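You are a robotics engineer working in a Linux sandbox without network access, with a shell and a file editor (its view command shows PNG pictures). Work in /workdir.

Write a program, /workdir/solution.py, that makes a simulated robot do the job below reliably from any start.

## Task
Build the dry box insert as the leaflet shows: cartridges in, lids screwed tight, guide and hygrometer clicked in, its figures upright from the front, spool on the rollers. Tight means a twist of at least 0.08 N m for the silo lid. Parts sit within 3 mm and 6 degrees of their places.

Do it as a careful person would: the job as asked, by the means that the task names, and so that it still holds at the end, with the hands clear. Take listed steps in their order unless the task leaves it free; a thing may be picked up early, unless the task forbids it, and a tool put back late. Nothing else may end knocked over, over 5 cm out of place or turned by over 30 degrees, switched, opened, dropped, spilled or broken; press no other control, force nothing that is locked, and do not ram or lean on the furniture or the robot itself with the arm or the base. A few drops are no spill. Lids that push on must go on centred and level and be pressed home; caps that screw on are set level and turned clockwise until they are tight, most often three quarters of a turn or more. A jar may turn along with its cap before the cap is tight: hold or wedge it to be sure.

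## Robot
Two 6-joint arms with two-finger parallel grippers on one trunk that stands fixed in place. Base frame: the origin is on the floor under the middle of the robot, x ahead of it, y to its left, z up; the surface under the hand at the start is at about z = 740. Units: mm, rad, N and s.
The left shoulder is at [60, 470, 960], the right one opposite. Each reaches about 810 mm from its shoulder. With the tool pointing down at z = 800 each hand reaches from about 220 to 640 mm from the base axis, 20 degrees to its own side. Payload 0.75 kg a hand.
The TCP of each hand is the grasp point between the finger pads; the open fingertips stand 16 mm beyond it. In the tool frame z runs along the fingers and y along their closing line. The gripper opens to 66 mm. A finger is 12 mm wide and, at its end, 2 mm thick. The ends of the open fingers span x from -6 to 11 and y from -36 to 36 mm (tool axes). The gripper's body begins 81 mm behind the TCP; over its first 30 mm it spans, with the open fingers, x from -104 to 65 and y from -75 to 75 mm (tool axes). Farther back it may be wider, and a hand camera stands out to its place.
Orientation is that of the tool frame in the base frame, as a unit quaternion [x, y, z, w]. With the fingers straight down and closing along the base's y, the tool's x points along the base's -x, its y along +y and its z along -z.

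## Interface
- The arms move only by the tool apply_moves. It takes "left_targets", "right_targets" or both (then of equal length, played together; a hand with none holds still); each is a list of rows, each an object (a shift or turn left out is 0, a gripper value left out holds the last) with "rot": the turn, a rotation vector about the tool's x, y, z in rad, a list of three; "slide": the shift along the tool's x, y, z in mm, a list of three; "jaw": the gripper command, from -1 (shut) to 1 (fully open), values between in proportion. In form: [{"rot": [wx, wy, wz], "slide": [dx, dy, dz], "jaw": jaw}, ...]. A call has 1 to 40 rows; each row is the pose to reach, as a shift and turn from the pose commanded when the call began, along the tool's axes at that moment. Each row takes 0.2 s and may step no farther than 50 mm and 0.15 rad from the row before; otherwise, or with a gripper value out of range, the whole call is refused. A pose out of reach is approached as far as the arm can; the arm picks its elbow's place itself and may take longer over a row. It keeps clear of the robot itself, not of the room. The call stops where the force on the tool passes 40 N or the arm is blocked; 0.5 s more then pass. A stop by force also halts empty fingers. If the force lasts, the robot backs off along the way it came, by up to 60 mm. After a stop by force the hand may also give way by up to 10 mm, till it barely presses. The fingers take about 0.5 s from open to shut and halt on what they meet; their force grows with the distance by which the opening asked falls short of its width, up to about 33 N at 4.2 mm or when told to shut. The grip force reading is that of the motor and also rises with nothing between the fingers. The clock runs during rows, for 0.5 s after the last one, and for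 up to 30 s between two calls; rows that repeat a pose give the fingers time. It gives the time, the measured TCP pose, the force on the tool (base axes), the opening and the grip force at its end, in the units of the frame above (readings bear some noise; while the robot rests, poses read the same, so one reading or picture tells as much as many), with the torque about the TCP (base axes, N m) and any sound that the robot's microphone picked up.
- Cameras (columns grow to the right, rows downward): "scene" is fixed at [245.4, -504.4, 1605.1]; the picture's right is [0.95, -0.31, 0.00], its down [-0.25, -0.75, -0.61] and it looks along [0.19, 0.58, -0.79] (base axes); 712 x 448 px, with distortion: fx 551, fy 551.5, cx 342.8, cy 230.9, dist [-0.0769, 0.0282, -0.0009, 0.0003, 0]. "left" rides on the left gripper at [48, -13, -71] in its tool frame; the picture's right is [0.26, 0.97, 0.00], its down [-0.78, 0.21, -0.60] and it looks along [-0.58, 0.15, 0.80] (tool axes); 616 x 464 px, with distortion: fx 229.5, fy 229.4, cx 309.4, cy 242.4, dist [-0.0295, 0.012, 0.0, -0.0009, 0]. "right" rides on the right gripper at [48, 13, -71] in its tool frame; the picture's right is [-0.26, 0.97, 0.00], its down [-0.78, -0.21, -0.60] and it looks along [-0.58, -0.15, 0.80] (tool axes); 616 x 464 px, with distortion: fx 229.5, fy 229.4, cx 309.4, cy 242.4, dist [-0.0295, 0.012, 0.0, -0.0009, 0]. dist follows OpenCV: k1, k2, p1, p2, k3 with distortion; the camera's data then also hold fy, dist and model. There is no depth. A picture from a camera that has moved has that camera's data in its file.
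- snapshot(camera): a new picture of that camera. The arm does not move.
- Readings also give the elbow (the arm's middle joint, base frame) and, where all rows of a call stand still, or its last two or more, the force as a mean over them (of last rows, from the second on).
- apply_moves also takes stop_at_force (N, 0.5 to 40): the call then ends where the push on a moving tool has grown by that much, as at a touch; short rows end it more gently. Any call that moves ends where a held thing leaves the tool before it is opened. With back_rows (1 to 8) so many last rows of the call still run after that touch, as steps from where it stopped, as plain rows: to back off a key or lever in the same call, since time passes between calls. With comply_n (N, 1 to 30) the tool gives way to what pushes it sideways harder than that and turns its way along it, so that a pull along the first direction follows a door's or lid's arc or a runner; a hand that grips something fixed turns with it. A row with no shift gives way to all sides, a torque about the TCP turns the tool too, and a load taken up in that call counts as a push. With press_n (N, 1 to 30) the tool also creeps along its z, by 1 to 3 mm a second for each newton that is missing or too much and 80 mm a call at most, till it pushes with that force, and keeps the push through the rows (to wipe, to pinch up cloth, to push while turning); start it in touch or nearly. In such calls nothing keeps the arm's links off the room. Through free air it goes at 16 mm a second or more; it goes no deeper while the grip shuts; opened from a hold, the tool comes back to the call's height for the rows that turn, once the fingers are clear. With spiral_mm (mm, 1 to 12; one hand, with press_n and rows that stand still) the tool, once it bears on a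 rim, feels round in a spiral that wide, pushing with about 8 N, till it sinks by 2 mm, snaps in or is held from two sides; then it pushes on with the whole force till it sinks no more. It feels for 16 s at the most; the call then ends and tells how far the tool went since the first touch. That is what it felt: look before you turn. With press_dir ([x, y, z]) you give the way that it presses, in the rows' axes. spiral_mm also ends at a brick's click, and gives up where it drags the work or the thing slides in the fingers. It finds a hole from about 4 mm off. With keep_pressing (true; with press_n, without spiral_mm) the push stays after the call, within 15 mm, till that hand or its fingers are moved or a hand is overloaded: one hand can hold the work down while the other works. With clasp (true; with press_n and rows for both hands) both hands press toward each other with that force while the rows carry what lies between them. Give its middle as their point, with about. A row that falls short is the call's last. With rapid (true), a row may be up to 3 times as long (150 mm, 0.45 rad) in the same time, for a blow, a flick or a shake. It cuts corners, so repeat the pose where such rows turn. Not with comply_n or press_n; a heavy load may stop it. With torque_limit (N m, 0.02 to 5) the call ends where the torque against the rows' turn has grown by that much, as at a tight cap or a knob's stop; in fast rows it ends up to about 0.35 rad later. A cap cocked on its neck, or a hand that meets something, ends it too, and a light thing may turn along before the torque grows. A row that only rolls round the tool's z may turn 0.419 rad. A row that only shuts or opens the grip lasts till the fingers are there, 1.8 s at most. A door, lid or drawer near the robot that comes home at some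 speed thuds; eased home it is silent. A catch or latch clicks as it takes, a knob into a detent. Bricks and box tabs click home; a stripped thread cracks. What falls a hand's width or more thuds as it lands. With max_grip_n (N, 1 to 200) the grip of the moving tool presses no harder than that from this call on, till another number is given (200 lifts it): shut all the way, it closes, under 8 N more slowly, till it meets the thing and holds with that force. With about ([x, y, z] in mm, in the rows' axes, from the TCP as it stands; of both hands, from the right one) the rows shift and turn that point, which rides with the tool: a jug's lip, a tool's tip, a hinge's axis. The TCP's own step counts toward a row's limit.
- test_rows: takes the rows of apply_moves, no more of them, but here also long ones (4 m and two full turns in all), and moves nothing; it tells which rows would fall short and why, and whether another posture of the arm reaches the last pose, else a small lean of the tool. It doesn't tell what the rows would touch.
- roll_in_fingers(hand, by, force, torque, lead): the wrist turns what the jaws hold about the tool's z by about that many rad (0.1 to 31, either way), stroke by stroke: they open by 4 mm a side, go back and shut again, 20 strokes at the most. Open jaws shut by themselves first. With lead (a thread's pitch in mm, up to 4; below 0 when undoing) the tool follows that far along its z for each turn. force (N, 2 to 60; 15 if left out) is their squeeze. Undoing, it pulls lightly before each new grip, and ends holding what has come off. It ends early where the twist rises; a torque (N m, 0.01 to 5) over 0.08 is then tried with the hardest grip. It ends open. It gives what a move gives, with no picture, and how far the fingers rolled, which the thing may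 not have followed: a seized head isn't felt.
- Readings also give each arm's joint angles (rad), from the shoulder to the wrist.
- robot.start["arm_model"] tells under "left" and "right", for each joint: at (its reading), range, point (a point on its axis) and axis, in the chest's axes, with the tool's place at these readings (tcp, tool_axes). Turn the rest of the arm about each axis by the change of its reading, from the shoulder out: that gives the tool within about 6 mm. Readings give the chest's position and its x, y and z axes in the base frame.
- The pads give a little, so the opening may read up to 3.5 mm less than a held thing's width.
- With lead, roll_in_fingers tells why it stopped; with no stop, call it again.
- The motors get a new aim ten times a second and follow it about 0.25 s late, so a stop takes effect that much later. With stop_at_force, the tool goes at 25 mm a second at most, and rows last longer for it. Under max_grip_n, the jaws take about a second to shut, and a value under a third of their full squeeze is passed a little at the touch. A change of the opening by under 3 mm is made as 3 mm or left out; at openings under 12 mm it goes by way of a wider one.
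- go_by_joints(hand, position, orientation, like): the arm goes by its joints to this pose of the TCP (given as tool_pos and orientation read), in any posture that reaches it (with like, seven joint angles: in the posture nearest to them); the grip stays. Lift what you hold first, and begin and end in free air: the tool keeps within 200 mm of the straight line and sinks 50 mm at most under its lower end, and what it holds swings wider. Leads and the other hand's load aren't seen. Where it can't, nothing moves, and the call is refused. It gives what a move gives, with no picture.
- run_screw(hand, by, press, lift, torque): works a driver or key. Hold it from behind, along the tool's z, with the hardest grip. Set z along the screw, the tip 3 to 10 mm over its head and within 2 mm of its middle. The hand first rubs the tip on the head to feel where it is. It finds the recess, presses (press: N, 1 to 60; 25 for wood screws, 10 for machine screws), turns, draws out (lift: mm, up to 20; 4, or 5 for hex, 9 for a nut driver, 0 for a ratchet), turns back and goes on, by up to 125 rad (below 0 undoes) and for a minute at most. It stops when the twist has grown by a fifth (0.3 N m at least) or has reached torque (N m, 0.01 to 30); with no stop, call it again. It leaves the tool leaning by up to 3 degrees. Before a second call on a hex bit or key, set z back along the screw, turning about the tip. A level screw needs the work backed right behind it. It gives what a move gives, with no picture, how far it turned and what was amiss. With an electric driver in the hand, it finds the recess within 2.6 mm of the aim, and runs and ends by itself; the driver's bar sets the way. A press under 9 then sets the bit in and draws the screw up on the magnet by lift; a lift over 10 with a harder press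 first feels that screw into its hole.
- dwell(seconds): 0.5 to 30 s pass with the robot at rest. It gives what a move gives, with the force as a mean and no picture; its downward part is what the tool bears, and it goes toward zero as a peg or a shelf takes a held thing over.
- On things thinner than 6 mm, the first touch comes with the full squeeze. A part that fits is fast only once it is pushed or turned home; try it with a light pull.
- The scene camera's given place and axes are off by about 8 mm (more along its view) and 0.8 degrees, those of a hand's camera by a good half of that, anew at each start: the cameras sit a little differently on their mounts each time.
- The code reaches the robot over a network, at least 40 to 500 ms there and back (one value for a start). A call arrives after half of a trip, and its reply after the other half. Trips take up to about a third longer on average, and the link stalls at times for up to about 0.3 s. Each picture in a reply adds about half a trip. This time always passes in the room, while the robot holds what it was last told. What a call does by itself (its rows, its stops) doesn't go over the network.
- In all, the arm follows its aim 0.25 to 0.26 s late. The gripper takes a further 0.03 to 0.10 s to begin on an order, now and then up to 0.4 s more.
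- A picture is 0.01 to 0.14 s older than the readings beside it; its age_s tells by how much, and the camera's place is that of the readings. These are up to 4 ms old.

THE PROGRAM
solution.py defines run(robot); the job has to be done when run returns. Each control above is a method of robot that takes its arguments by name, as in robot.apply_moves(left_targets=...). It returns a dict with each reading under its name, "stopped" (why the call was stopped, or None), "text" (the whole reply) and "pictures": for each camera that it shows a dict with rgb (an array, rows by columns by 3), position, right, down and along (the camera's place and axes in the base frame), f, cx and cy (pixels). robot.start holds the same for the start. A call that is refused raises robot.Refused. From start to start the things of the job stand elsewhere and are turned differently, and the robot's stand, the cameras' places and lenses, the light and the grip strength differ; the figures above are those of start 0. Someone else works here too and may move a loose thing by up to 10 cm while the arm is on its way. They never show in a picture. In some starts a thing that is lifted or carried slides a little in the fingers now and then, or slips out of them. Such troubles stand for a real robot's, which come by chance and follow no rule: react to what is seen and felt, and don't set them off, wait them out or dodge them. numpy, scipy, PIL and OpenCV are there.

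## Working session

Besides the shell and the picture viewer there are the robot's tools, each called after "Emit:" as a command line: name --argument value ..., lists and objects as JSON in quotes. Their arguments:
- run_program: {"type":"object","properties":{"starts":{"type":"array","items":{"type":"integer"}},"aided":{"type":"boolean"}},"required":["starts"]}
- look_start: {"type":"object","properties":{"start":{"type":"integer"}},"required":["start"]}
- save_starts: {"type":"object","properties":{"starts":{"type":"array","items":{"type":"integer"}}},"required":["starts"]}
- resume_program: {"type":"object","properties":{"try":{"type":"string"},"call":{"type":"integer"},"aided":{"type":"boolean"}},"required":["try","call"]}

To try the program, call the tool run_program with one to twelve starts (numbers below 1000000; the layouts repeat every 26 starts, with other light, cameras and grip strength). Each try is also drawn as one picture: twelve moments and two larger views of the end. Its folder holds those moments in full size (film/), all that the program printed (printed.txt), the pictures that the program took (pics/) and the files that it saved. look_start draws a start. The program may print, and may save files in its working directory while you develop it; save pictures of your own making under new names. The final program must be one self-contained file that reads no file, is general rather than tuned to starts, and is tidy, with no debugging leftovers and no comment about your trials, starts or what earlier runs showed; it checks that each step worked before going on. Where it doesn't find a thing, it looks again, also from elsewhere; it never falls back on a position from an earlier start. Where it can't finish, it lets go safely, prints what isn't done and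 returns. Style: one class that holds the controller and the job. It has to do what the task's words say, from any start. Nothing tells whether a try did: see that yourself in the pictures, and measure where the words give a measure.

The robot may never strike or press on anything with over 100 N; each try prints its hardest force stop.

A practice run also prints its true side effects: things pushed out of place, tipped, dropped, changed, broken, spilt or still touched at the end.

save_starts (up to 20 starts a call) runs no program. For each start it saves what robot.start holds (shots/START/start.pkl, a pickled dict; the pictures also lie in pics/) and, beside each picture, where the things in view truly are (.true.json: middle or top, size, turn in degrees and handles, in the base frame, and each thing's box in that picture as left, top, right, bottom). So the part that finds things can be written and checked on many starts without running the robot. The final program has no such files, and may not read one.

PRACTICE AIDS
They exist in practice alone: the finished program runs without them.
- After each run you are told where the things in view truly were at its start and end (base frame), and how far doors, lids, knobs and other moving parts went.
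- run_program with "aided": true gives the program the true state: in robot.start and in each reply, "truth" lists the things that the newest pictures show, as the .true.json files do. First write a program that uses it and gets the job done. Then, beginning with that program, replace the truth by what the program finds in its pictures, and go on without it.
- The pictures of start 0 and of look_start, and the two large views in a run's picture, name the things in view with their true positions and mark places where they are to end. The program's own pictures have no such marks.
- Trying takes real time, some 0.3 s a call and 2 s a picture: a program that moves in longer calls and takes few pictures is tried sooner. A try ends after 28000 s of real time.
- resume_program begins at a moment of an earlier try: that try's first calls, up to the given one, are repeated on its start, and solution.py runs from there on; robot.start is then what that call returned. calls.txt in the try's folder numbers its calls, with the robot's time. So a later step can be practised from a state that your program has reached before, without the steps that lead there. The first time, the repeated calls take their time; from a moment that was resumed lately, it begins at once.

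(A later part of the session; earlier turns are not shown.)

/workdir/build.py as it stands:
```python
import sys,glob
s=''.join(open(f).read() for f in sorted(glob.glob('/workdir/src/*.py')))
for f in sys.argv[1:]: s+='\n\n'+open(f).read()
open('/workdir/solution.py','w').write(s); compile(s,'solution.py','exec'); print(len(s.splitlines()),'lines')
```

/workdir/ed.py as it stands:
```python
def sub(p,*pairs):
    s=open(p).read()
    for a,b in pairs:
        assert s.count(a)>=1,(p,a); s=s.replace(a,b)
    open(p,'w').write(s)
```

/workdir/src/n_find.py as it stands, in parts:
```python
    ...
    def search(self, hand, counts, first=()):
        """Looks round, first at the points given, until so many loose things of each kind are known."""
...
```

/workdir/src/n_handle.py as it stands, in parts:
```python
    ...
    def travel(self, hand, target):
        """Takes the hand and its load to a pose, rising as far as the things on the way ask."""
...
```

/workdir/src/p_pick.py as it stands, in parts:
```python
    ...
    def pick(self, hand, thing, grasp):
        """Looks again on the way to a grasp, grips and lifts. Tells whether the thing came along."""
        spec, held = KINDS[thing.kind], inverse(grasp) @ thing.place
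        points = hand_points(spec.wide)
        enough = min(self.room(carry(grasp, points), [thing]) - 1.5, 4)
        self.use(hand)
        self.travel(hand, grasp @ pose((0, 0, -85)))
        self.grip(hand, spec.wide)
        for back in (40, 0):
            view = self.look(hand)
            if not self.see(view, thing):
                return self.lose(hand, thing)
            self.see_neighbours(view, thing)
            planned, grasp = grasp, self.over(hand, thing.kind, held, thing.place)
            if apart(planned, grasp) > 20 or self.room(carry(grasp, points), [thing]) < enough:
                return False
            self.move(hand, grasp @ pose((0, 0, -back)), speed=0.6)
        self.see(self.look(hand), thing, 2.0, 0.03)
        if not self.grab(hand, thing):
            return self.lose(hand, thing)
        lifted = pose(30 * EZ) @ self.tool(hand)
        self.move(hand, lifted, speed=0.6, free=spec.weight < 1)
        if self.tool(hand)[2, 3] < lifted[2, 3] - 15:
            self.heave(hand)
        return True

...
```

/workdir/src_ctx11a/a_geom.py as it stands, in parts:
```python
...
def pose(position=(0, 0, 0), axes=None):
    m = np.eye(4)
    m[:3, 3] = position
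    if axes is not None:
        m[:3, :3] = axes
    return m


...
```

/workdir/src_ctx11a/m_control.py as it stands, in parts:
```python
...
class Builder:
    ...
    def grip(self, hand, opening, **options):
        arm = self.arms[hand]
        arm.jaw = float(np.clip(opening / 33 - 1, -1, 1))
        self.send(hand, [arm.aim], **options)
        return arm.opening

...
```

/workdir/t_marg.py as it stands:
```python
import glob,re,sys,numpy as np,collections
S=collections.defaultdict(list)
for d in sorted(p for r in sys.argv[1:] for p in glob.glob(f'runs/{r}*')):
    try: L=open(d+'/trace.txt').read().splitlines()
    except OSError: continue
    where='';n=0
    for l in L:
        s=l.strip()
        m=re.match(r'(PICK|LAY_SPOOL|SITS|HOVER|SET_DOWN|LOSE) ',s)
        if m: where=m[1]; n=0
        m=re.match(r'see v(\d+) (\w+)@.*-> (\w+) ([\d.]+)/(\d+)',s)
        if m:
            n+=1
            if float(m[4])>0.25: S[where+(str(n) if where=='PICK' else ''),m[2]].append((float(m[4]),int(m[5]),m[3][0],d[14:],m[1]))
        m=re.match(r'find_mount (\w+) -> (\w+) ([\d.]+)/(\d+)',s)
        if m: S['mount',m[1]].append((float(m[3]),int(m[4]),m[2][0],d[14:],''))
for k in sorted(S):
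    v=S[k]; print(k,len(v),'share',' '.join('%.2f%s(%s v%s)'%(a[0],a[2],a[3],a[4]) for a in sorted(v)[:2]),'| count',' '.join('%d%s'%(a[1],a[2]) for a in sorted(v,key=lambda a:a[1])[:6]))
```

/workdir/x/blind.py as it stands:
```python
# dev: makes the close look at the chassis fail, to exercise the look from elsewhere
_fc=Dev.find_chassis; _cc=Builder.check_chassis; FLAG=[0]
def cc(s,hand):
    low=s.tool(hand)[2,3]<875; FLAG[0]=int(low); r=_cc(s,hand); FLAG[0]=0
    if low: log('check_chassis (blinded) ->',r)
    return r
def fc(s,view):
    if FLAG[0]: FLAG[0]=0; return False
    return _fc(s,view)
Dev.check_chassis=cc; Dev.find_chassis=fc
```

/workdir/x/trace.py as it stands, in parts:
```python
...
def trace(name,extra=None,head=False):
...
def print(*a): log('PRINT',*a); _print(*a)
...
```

View /workdir/v/a.png

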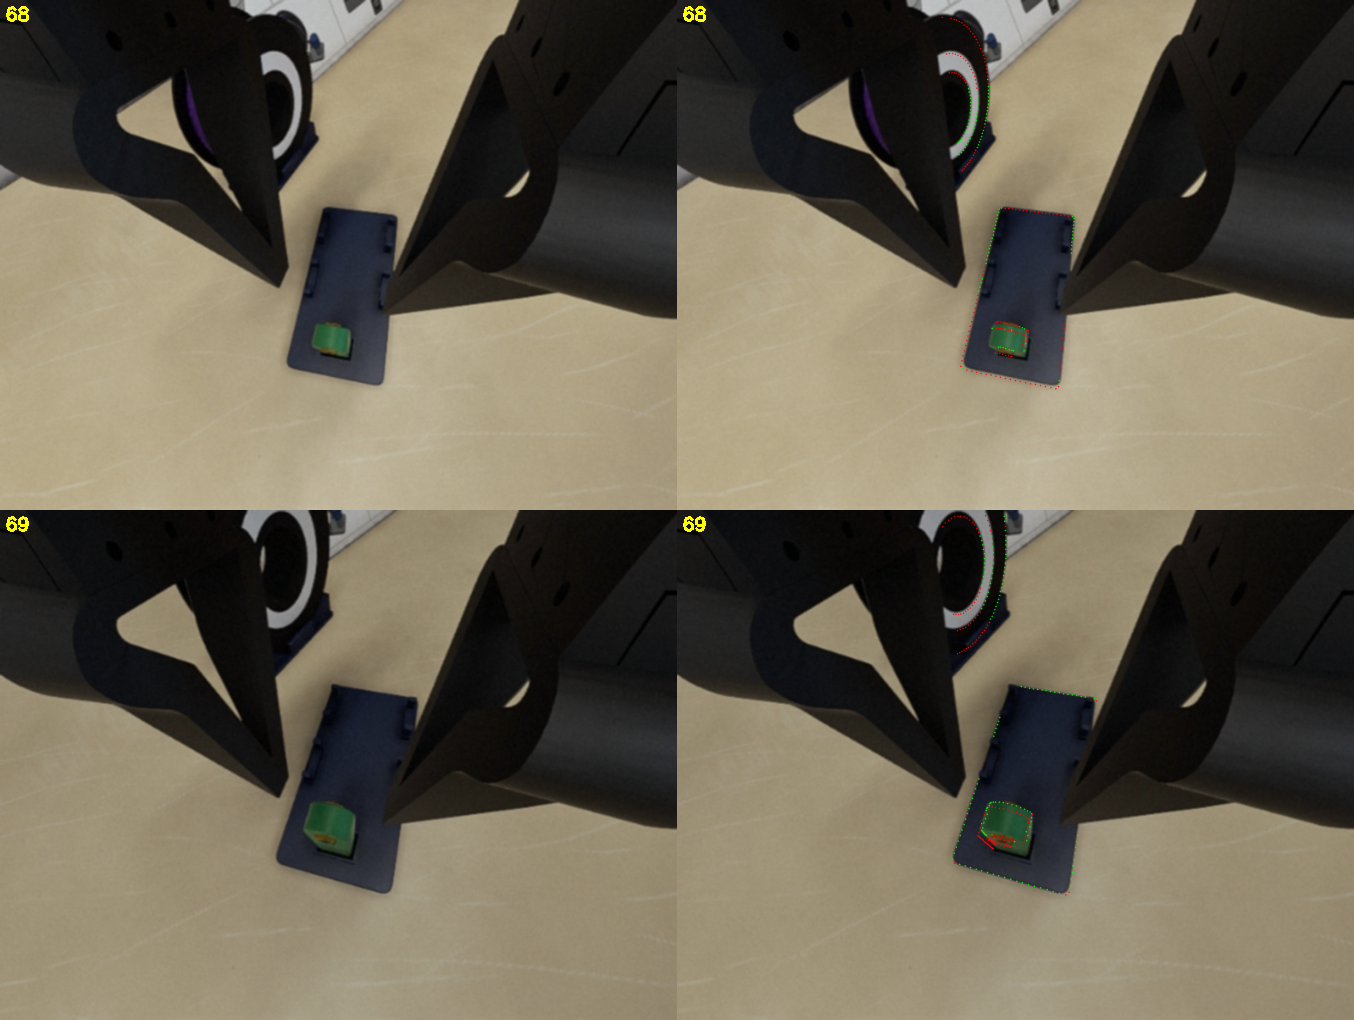

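```bash
cd /workdir && python3 - <<'EOF'
import glob,re
R=[]
for d in sorted(glob.glob('runs/0[234]*')):
    try: L=open(d+'/trace.txt').read().splitlines()
    except OSError: continue
    for i,l in enumerate(L):
        if l.strip().startswith('PICK '):
            for k in (1,2):
                m=re.search(r'^\s*see v(\d+) (\w+)@\[([^\]]*)\] -> False ([\d.]+)/(\d+).*?(TRUTH \[([^\]]*)\] tilt (\d+))?$',L[i+k].rstrip())
                if m:
                    import numpy as np
                    off=np.linalg.norm(np.array(m[3].split(),float)[:2]-np.array(m[7].split(','),float)[:2]) if m[7] else -1
                    R.append((float(m[4]),int(m[5]),m[2],'look%d'%k,'off %.0f'%off,'tilt',m[8],d[5:],m[1]))
R.sort(reverse=True); print(len(R))
for r in R[:26]: print(*r)
EOF
```

```text
176
1.0 16 guide look2 off 4 tilt 0 044_start1046 69
0.86 12 rest look2 off -1 tilt None 027_start125 77
0.48 71 guide look1 off 43 tilt 90 037_start158 150
0.48 43 guide look1 off 1 tilt 0 028_start88 82
0.48 30 guide look1 off 3 tilt 0 032_start115 85
0.47 27 guide look1 off 6 tilt 0 022_start44 68
0.45 36 guide look1 off 3 tilt 0 028_start88 80
0.45 29 guide look1 off 4 tilt 0 032_start115 87
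0.44 25 guide look1 off 6 tilt 0 034_start138 69
0.43 37 cartridge look1 off 15 tilt 0 035_start142 87
0.43 20 guide look1 off 8 tilt 0 030_start104 75
0.42 72 roller look1 off 4 tilt 4 034_start139 24
0.42 25 guide look1 off 9 tilt 0 042_start1018 75
0.41 40 guide look1 off 2 tilt 0 024_start55 81
0.41 36 cartridge look1 off 16 tilt 0 035_start142 93
0.41 36 cartridge look1 off 15 tilt 0 035_start142 107
0.41 35 cartridge look1 off 16 tilt 0 035_start142 49
0.4 35 cartridge look1 off 16 tilt 0 035_start142 97
0.4 35 cartridge look1 off 16 tilt 0 035_start142 75
0.4 35 cartridge look1 off 16 tilt 0 035_start142 69
0.4 34 cartridge look1 off 16 tilt 0 035_start142 81
0.4 34 cartridge look1 off 16 tilt 0 035_start142 67
0.39 34 cartridge look1 off 16 tilt 0 035_start142 101
0.38 36 guide look1 off 40 tilt 90 036_start149 108
0.38 33 cartridge look1 off 16 tilt 0 035_start142 83
0.38 33 cartridge look1 off 16 tilt 0 035_start142 123
```

```bash
cd /workdir && cat > t_e.py <<'EOF'
from ed import sub
sub('src/p_pick.py',
 ('''        self.travel(hand, grasp @ pose((0, 0, -85)))
        self.grip(hand, spec.wide)
''','''        # The guide is first looked at from one side: few of its edges show from straight above.
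        self.travel(hand, grasp @ pose((25 * (thing.kind == "guide"), 0, -85)))
        self.grip(hand, spec.wide)
'''))
EOF
python3 t_e.py; python3 build.py x/trace.py
```

```text
2013 lines
```

Emit:
run_program --starts '[1052,1053,1054,1055,1056,1057,1058,1059,1060,1061,1062,1063]' --aided true

```text
start 1052: the program ran to its end; ended at 656 s after 306 calls; force stops 0; side effects: none; picture: runs/046_start1052/film.png
truly, at the start (base frame, mm): insert chassis middle [536.0, -56.0, 762.0], turned 176.0 degrees; spool roller middle [400.0, 168.0, 760.0], turned 24.0 degrees; spool roller middle [422.0, 117.0, 760.0], turned 24.0 degrees; desiccant cartridge middle [565.0, -177.0, 767.0], turned -63.0 degrees; desiccant cartridge middle [443.0, -298.0, 767.0], turned 63.0 degrees; sample spool middle [612.0, 237.0, 815.0], turned -53.0 degrees; silo lid middle [539.0, -264.0, 754.0], turned 78.0 degrees; silo lid middle [625.0, -383.0, 754.0], turned -116.0 degrees; hygrometer middle [635.0, -196.0, 750.0], turned -91.0 degrees; filament guide middle [378.0, 215.0, 785.0], turned -66.0 degrees; roller rest middle [402.0, 162.0, 750.0], turned -66.0 degrees
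truly, at the end (base frame, mm): insert chassis middle [332.0, -47.0, 762.0], turned -35.0 degrees; spool roller middle [330.0, -12.0, 762.0], turned -125.0 degrees; spool roller middle [396.0, -59.0, 762.0], turned -125.0 degrees; sample spool middle [363.0, -36.0, 832.0], turned 145.0 degrees; silo lid middle [282.0, 22.0, 790.0], turned -150.0 degrees; silo lid middle [444.0, -93.0, 790.0], turned 168.0 degrees; filament guide middle [244.0, 49.0, 786.0], turned -35.0 degrees; roller rest middle [400.0, 167.0, 750.0], turned -65.0 degrees
The insert is built.

start 1053: the program ran to its end; ended at 630 s after 324 calls; force stops 0; side effects: none; picture: runs/046_start1053/film.png
truly, at the start (base frame, mm): insert chassis middle [417.0, 109.0, 762.0], turned -166.0 degrees; spool roller middle [460.0, 346.0, 760.0], turned -36.0 degrees; spool roller middle [428.0, 301.0, 760.0], turned -36.0 degrees; desiccant cartridge middle [464.0, -23.0, 767.0], turned 1.0 degrees; desiccant cartridge middle [466.0, -223.0, 767.0], turned -89.0 degrees; sample spool middle [601.0, 322.0, 815.0], turned -91.0 degrees; silo lid middle [634.0, -144.0, 754.0], turned -93.0 degrees; silo lid middle [530.0, -199.0, 754.0], turned -49.0 degrees; hygrometer middle [560.0, -87.0, 750.0], turned -63.0 degrees; filament guide middle [490.0, 389.0, 785.0], turned -126.0 degrees; roller rest middle [456.0, 341.0, 750.0], turned -126.0 degrees; spool chock middle [601.0, 322.0, 752.0], turned -91.0 degrees
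truly, at the end (base frame, mm): insert chassis middle [338.0, -22.0, 762.0], turned -39.0 degrees; spool roller middle [337.0, 13.0, 762.0], turned -129.0 degrees; spool roller middle [401.0, -38.0, 762.0], turned -129.0 degrees; sample spool middle [369.0, -13.0, 832.0], turned 141.0 degrees; silo lid middle [446.0, -74.0, 790.0], turned -177.0 degrees; silo lid middle [292.0, 49.0, 790.0], turned 94.0 degrees; filament guide middle [255.0, 79.0, 786.0], turned 141.0 degrees; roller rest middle [455.0, 344.0, 750.0], turned -126.0 degrees; spool chock middle [600.0, 322.0, 752.0], turned -91.0 degrees
The insert is built.

start 1054: the program ran to its end; ended at 677 s after 315 calls; force stops 0; side effects: none; picture: runs/046_start1054/film.png
truly, at the start (base frame, mm): insert chassis middle [527.0, 32.0, 762.0], turned 71.0 degrees; spool roller middle [433.0, 326.0, 760.0], turned 21.0 degrees; spool roller middle [453.0, 275.0, 760.0], turned 21.0 degrees; desiccant cartridge middle [382.0, -165.0, 767.0], turned -64.0 degrees; desiccant cartridge middle [442.0, -268.0, 767.0], turned -166.0 degrees; sample spool middle [692.0, 284.0, 815.0], turned -100.0 degrees; silo lid middle [577.0, -197.0, 754.0], turned -92.0 degrees; silo lid middle [536.0, -307.0, 754.0], turned 88.0 degrees; hygrometer middle [698.0, -253.0, 750.0], turned -93.0 degrees; filament guide middle [414.0, 375.0, 785.0], turned -69.0 degrees; roller rest middle [435.0, 321.0, 750.0], turned -69.0 degrees
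truly, at the end (base frame, mm): insert chassis middle [335.0, -26.0, 762.0], turned -44.0 degrees; spool roller middle [338.0, 8.0, 762.0], turned -134.0 degrees; sample spool middle [366.0, -20.0, 832.0], turned 136.0 degrees; silo lid middle [295.0, 49.0, 790.0], turned -127.0 degrees; hygrometer middle [320.0, -69.0, 755.0], turned -44.0 degrees; filament guide middle [261.0, 81.0, 786.0], turned -42.0 degrees; roller rest middle [435.0, 322.0, 750.0], turned -69.0 degrees
The insert is built.

start 1055: the program ran to its end; ended at 654 s after 311 calls; force stops 0; side effects: none; picture: runs/046_start1055/film.png
truly, at the start (base frame, mm): insert chassis middle [536.0, -36.0, 762.0], turned 166.0 degrees; spool roller middle [400.0, 296.0, 760.0], turned 3.0 degrees; spool roller middle [409.0, 210.0, 757.0], turned 142.0 degrees; desiccant cartridge middle [435.0, -222.0, 767.0], turned -54.0 degrees; desiccant cartridge middle [494.0, -204.0, 767.0], turned 97.0 degrees; sample spool middle [617.0, 326.0, 815.0], turned -56.0 degrees; silo lid middle [580.0, -198.0, 754.0], turned -87.0 degrees; silo lid middle [553.0, -336.0, 754.0], turned -92.0 degrees; hygrometer middle [679.0, -243.0, 750.0], turned -89.0 degrees; filament guide middle [397.0, 348.0, 785.0], turned -87.0 degrees; roller rest middle [400.0, 291.0, 750.0], turned -87.0 degrees
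truly, at the end (base frame, mm): insert chassis middle [344.0, -42.0, 762.0], turned -36.0 degrees; spool roller middle [342.0, -7.0, 762.0], turned -126.0 degrees; spool roller middle [408.0, -55.0, 762.0], turned 54.0 degrees; sample spool middle [375.0, -31.0, 832.0], turned 144.0 degrees; silo lid middle [455.0, -89.0, 790.0], turned -178.0 degrees; silo lid middle [295.0, 27.0, 790.0], turned 58.0 degrees; hygrometer middle [335.0, -86.0, 755.0], turned -36.0 degrees; filament guide middle [256.0, 54.0, 786.0], turned -35.0 degrees; roller rest middle [400.0, 291.0, 750.0], turned -87.0 degrees; spool chock middle [618.0, 325.0, 752.0], turned -56.0 degrees
The insert is built.

start 1056: the program ran to its end; ended at 646 s after 314 calls; force stops 0; side effects: none; picture: runs/046_start1056/film.png
truly, at the start (base frame, mm): insert chassis middle [527.0, -140.0, 762.0], turned 180.0 degrees; spool roller middle [350.0, 160.0, 760.0], turned 40.0 degrees; spool roller middle [385.0, 118.0, 760.0], turned 40.0 degrees; desiccant cartridge middle [417.0, -249.0, 767.0], turned -74.0 degrees; desiccant cartridge middle [470.0, -264.0, 767.0], turned -71.0 degrees; sample spool middle [698.0, 121.0, 815.0], turned -118.0 degrees; silo lid middle [547.0, -261.0, 754.0], turned -95.0 degrees; silo lid middle [482.0, -349.0, 754.0], turned -153.0 degrees; hygrometer middle [695.0, -266.0, 750.0], turned -74.0 degrees; filament guide middle [317.0, 200.0, 785.0], turned -50.0 degrees; roller rest middle [354.0, 156.0, 750.0], turned -50.0 degrees; spool chock middle [698.0, 121.0, 752.0], turned -118.0 degrees
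truly, at the end (base frame, mm): insert chassis middle [334.0, -45.0, 762.0], turned -33.0 degrees; spool roller middle [331.0, -10.0, 762.0], turned -123.0 degrees; spool roller middle [399.0, -54.0, 762.0], turned -123.0 degrees; sample spool middle [365.0, -32.0, 832.0], turned 147.0 degrees; silo lid middle [447.0, -87.0, 790.0], turned -171.0 degrees; silo lid middle [282.0, 22.0, 790.0], turned 24.0 degrees; filament guide middle [243.0, 48.0, 786.0], turned -33.0 degrees; roller rest middle [353.0, 157.0, 750.0], turned -50.0 degrees
The insert is built.

start 1057: the program ran to its end; ended at 667 s after 330 calls; force stops 0; side effects: none; picture: runs/046_start1057/film.png
truly, at the start (base frame, mm): insert chassis middle [548.0, -5.0, 762.0], turned 26.0 degrees; spool roller middle [382.0, 238.0, 760.0], turned 7.0 degrees; spool roller middle [389.0, 183.0, 760.0], turned 7.0 degrees; desiccant cartridge middle [433.0, -218.0, 767.0], turned -80.0 degrees; desiccant cartridge middle [505.0, -231.0, 767.0], turned -3.0 degrees; sample spool middle [622.0, 211.0, 815.0], turned -71.0 degrees; silo lid middle [601.0, -224.0, 754.0], turned -164.0 degrees; silo lid middle [477.0, -323.0, 754.0], turned -125.0 degrees; hygrometer middle [729.0, -242.0, 750.0], turned 153.0 degrees; filament guide middle [376.0, 289.0, 785.0], turned -83.0 degrees; roller rest middle [383.0, 232.0, 750.0], turned -83.0 degrees
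truly, at the end (base frame, mm): insert chassis middle [340.0, -41.0, 762.0], turned -34.0 degrees; spool roller middle [337.0, -6.0, 762.0], turned -124.0 degrees; spool roller middle [404.0, -51.0, 762.0], turned -124.0 degrees; sample spool middle [371.0, -28.0, 832.0], turned 146.0 degrees; silo lid middle [452.0, -84.0, 790.0], turned 179.0 degrees; silo lid middle [288.0, 27.0, 790.0], turned 39.0 degrees; roller rest middle [383.0, 233.0, 750.0], turned -83.0 degrees
The insert is built.

start 1058: the program ran to its end; ended at 615 s after 311 calls; force stops 0; side effects: none; picture: runs/046_start1058/film.png
truly, at the start (base frame, mm): insert chassis middle [519.0, 17.0, 762.0], turned -33.0 degrees; spool roller middle [422.0, 260.0, 760.0], turned -7.0 degrees; spool roller middle [416.0, 206.0, 760.0], turned -7.0 degrees; desiccant cartridge middle [443.0, -200.0, 767.0], turned -54.0 degrees; desiccant cartridge middle [408.0, -269.0, 767.0], turned -96.0 degrees; sample spool middle [597.0, 342.0, 815.0], turned -121.0 degrees; silo lid middle [542.0, -164.0, 754.0], turned -108.0 degrees; silo lid middle [511.0, -321.0, 754.0], turned -86.0 degrees; hygrometer middle [704.0, -242.0, 750.0], turned -25.0 degrees; filament guide middle [428.0, 312.0, 785.0], turned -97.0 degrees; roller rest middle [422.0, 254.0, 750.0], turned -97.0 degrees
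truly, at the end (base frame, mm): insert chassis middle [352.0, -26.0, 762.0], turned -33.0 degrees; spool roller middle [348.0, 8.0, 762.0], turned -123.0 degrees; sample spool middle [382.0, -13.0, 832.0], turned 147.0 degrees; silo lid middle [299.0, 40.0, 790.0], turned 64.0 degrees; filament guide middle [259.0, 66.0, 786.0], turned -33.0 degrees; roller rest middle [421.0, 256.0, 750.0], turned -96.0 degrees; spool chock middle [596.0, 343.0, 752.0], turned -121.0 degrees
The insert is built.

start 1059: the program ran to its end; ended at 764 s after 364 calls; force stops 0; side effects: none; picture: runs/046_start1059/film.png
truly, at the start (base frame, mm): insert chassis middle [537.0, -69.0, 762.0], turned -19.0 degrees; spool roller middle [503.0, 162.0, 760.0], turned -31.0 degrees; spool roller middle [475.0, 115.0, 760.0], turned -31.0 degrees; desiccant cartridge middle [466.0, -247.0, 767.0], turned -110.0 degrees; desiccant cartridge middle [363.0, -281.0, 767.0], turned -14.0 degrees; sample spool middle [676.0, 208.0, 815.0], turned -89.0 degrees; silo lid middle [554.0, -266.0, 754.0], turned -66.0 degrees; silo lid middle [561.0, -407.0, 754.0], turned 82.0 degrees; hygrometer middle [669.0, -232.0, 750.0], turned -163.0 degrees; filament guide middle [531.0, 207.0, 785.0], turned -121.0 degrees; roller rest middle [500.0, 157.0, 750.0], turned -121.0 degrees; spool chock middle [676.0, 208.0, 752.0], turned -89.0 degrees
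truly, at the end (base frame, mm): insert chassis middle [350.0, -35.0, 762.0], turned -34.0 degrees; spool roller middle [347.0, -1.0, 762.0], turned -124.0 degrees; spool roller middle [414.0, -47.0, 762.0], turned 56.0 degrees; sample spool middle [380.0, -24.0, 832.0], turned 144.0 degrees; silo lid middle [299.0, 33.0, 790.0], turned 74.0 degrees; silo lid middle [462.0, -80.0, 790.0], turned 49.0 degrees; filament guide middle [260.0, 59.0, 786.0], turned -34.0 degrees
Setback: the lid isn't in its seat.
The insert is built.

start 1060: the program ran to its end; ended at 680 s after 305 calls; force stops 0; side effects: none; picture: runs/046_start1060/film.png
truly, at the start (base frame, mm): insert chassis middle [531.0, -55.0, 762.0], turned -16.0 degrees; spool roller middle [440.0, 318.0, 760.0], turned 36.0 degrees; spool roller middle [472.0, 273.0, 760.0], turned 36.0 degrees; desiccant cartridge middle [449.0, -213.0, 767.0], turned -72.0 degrees; desiccant cartridge middle [451.0, -274.0, 767.0], turned -83.0 degrees; sample spool middle [626.0, 330.0, 815.0], turned -74.0 degrees; silo lid middle [579.0, -220.0, 754.0], turned -69.0 degrees; silo lid middle [567.0, -297.0, 754.0], turned -56.0 degrees; hygrometer middle [668.0, -241.0, 750.0], turned -47.0 degrees; filament guide middle [409.0, 360.0, 785.0], turned -54.0 degrees; roller rest middle [443.0, 313.0, 750.0], turned -54.0 degrees
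truly, at the end (base frame, mm): insert chassis middle [345.0, -37.0, 762.0], turned -27.0 degrees; spool roller middle [339.0, -3.0, 762.0], turned -117.0 degrees; spool roller middle [410.0, -40.0, 762.0], turned -117.0 degrees; sample spool middle [374.0, -22.0, 832.0], turned 153.0 degrees; silo lid middle [462.0, -67.0, 790.0], turned -163.0 degrees; silo lid middle [286.0, 24.0, 790.0], turned 107.0 degrees; hygrometer middle [343.0, -82.0, 755.0], turned -27.0 degrees; filament guide middle [245.0, 45.0, 786.0], turned -28.0 degrees; roller rest middle [440.0, 315.0, 750.0], turned -54.0 degrees; spool chock middle [626.0, 330.0, 752.0], turned -74.0 degrees
The insert is built.

start 1061: the program ran to its end; ended at 794 s after 346 calls; force stops 0; side effects: none; picture: runs/046_start1061/film.png
truly, at the start (base frame, mm): insert chassis middle [360.0, -64.0, 762.0], turned 19.0 degrees; spool roller middle [536.0, 227.0, 760.0], turned -2.0 degrees; spool roller middle [531.0, 151.0, 757.0], turned -78.0 degrees; desiccant cartridge middle [620.0, -170.0, 767.0], turned -93.0 degrees; desiccant cartridge middle [371.0, -261.0, 767.0], turned -48.0 degrees; sample spool middle [673.0, 118.0, 815.0], turned -68.0 degrees; silo lid middle [464.0, -277.0, 754.0], turned 104.0 degrees; silo lid middle [609.0, -436.0, 754.0], turned -83.0 degrees; hygrometer middle [692.0, -231.0, 750.0], turned 55.0 degrees; filament guide middle [538.0, 279.0, 785.0], turned -92.0 degrees; roller rest middle [536.0, 221.0, 750.0], turned -92.0 degrees; spool chock middle [673.0, 118.0, 752.0], turned -68.0 degrees
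truly, at the end (base frame, mm): insert chassis middle [355.0, -64.0, 762.0], turned -12.0 degrees; spool roller middle [339.0, -33.0, 762.0], turned 78.0 degrees; spool roller middle [419.0, -49.0, 762.0], turned -102.0 degrees; sample spool middle [379.0, -41.0, 832.0], turned 168.0 degrees; silo lid middle [282.0, -21.0, 790.0], turned -92.0 degrees; silo lid middle [476.0, -62.0, 790.0], turned -23.0 degrees; filament guide middle [236.0, -12.0, 786.0], turned -12.0 degrees; roller rest middle [536.0, 225.0, 750.0], turned -91.0 degrees
The insert is built.

start 1062: the program ran to its end; ended at 691 s after 327 calls; force stops 0; side effects: none; picture: runs/046_start1062/film.png
truly, at the start (base frame, mm): insert chassis middle [404.0, -72.0, 762.0], turned -99.0 degrees; spool roller middle [462.0, 193.0, 760.0], turned 12.0 degrees; spool roller middle [473.0, 139.0, 760.0], turned 12.0 degrees; desiccant cartridge middle [542.0, -210.0, 767.0], turned -107.0 degrees; desiccant cartridge middle [378.0, -295.0, 767.0], turned -67.0 degrees; sample spool middle [597.0, 77.0, 815.0], turned -116.0 degrees; silo lid middle [454.0, -297.0, 754.0], turned -73.0 degrees; silo lid middle [600.0, -332.0, 754.0], turned -128.0 degrees; hygrometer middle [617.0, -203.0, 750.0], turned -50.0 degrees; filament guide middle [451.0, 244.0, 785.0], turned -78.0 degrees; roller rest middle [463.0, 188.0, 750.0], turned -78.0 degrees; spool chock middle [597.0, 77.0, 752.0], turned -116.0 degrees
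truly, at the end (base frame, mm): insert chassis middle [335.0, -30.0, 762.0], turned -40.0 degrees; spool roller middle [336.0, 5.0, 762.0], turned -130.0 degrees; spool roller middle [397.0, -47.0, 762.0], turned -130.0 degrees; sample spool middle [367.0, -20.0, 832.0], turned 140.0 degrees; silo lid middle [442.0, -85.0, 790.0], turned -164.0 degrees; silo lid middle [291.0, 43.0, 790.0], turned 22.0 degrees; filament guide middle [255.0, 73.0, 786.0], turned -40.0 degrees; roller rest middle [462.0, 187.0, 750.0], turned -78.0 degrees
The insert is built.

start 1063: the program ran to its end; ended at 703 s after 341 calls; force stops 0; side effects: none; picture: runs/046_start1063/film.png
truly, at the start (base frame, mm): insert chassis middle [538.0, 52.0, 762.0], turned -179.0 degrees; spool roller middle [471.0, 323.0, 760.0], turned -6.0 degrees; spool roller middle [465.0, 269.0, 760.0], turned -6.0 degrees; desiccant cartridge middle [527.0, -93.0, 767.0], turned -108.0 degrees; desiccant cartridge middle [346.0, -156.0, 767.0], turned -163.0 degrees; sample spool middle [599.0, 284.0, 815.0], turned -118.0 degrees; silo lid middle [528.0, -172.0, 754.0], turned 89.0 degrees; silo lid middle [527.0, -318.0, 754.0], turned 98.0 degrees; hygrometer middle [665.0, -243.0, 750.0], turned -51.0 degrees; filament guide middle [477.0, 375.0, 785.0], turned -96.0 degrees
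truly, at the end (base frame, mm): insert chassis middle [342.0, -24.0, 762.0], turned -42.0 degrees; spool roller middle [344.0, 11.0, 762.0], turned 48.0 degrees; spool roller middle [404.0, -44.0, 762.0], turned -132.0 degrees; sample spool middle [374.0, -16.0, 832.0], turned 138.0 degrees; silo lid middle [300.0, 50.0, 790.0], turned -137.0 degrees; silo lid middle [447.0, -83.0, 790.0], turned 20.0 degrees; hygrometer middle [328.0, -67.0, 755.0], turned -42.0 degrees; filament guide middle [265.0, 81.0, 786.0], turned 138.0 degrees; roller rest middle [470.0, 317.0, 750.0], turned -96.0 degrees
The insert is built.
```

```bash
cd /workdir && python3 ts2.py 046; python3 t_slide4.py 046; python3 t_marg.py 046 | grep guide
```

```text
== 046_start1052 r 0.5/0.8 0°  l 0.8/0.7  h 0.4 1°  g 1.3 0°  s 0.6 0° 
   cart see v34 cartridge@[ 456. -292. 741.] -> False 0.00/0 TRUTH [419.0, -207.0, 767.0] tilt 0
== 046_start1053 r 1.4/0.5 0°  l 1.0/0.8  h 0.6 0°  g 0.9 0°  s 0.5 0° 
   lid see v54 lid@[ 637. -145. 742.] -> False 0.00/0 TRUTH [586.0, -231.0, 754.0] tilt 0
   spoo DRAG right [ 40. -34. 30.] 32 .. #270 t542
== 046_start1054 r 0.5/0.9 0°  l 0.3/0.9  h 0.7 0°  g 1.4 2°  s 1.2 0° 
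   lid see v54 lid@[ 575. -200. 739.] -> False 0.00/0 TRUTH [577.0, -267.0, 754.0] tilt 0
== 046_start1055 r 0.7/0.9 0°  l 0.2/0.3  h 0.1 0°  g 1.1 1°  s 0.1 0° 
   cart see v40 cartridge@[ 434. -222. 740.] -> False 0.03/3 TRUTH [511.0, -197.0, 767.0] tilt 0
== 046_start1056 r 0.7/1.3 0°  l 0.7/1.0  h 0.5 1°  g 1.5 0°  s 0.9 0° 
   lid see v46 lid@[ 482. -353. 740.] -> False 0.00/0 TRUTH [520.0, -432.0, 754.0] tilt 0
== 046_start1057 r 0.7/0.5 0°  l 0.6/0.7  h 0.5 0°  g 0.5 0°  s 1.1 0° 
== 046_start1058 r 0.8/0.3 1°  l 0.4/0.5  h 0.6 0°  g 0.8 0°  s 0.4 0° 
== 046_start1059 r 0.5/1.8 0°  l 0.9/1.8  h 0.8 0°  g 0.7 0°  s 1.1 2° 
   cart see v40 cartridge@[ 365. -282. 740.] -> False 0.00/0 TRUTH [417.0, -357.0, 767.0] tilt 0
   lid DRAG right [96. 1. 44.] 37 .. #180 t391
   lid sits -> False TRUE[-98.8 -0.1 36. ] y108 t0 TRUE[95.3 -0.9 38. ] y-130 t9
   lid TAKE_BACK right [99. 0. 36.] #219 t469
   lid PRINT Setback: the lid isn't in its seat.
   spoo DRAG right [ 40. -34. 30.] 32 .. #310 t666
== 046_start1060 r 0.9/0.8 0°  l 0.7/0.6  h 0.1 0°  g 1.4 1°  s 0.7 0° 
   roll see v21 roller@[482. 277. 760.] -> False 0.39/69 TRUTH [472.0, 273.0, 760.0] tilt 4
== 046_start1061 r 0.6/1.4 0°  l 0.2/0.4  h 0.4 0°  g 0.9 0°  s 0.5 0° 
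   lid see v58 lid@[ 607. -436. 740.] -> False 0.00/0 TRUTH [701.0, -424.0, 754.0] tilt 0
== 046_start1062 r 0.5/0.2 0°  l 0.4/0.6  h 0.9 1°  g 0.5 0°  s 1.3 0° 
== 046_start1063 r 0.5/1.1 0°  l 0.2/0.6  h 0.3 0°  g 0.5 0°  s 0.4 0° 
046_start1054 ['3:cartridge 3.8']
046_start1057 ['4:cartridge 4.3']
046_start1061 ['11:spool 7.6']
('', 'guide') 3 share 0.58T(1061 v9) 0.60T(1062 v12) | count 52T 57T 58T
('PICK1', 'guide') 12 share 0.82T(1056 v71) 0.83T(1057 v76) | count 53T 54T 55T 55T 56T 56T
('PICK2', 'guide') 12 share 0.75T(1055 v72) 0.77T(1053 v72) | count 53T 55T 55T 55T 56T 56T
('PICK3', 'guide') 12 share 0.73T(1063 v71) 0.74T(1055 v73) | count 52T 54T 56T 58T 59T 59T
('SITS', 'guide') 12 share 0.66T(1061 v84) 0.75T(1054 v76) | count 49T 50T 51T 52T 55T 56T
```

```bash
cd /workdir && cp -r src src_ctx11b && python3 build.py && python3 t_lint.py && wc solution.py
```

```text
1913 lines
unused def run
unused def __init__
  1913  12562 100396 solution.py
```

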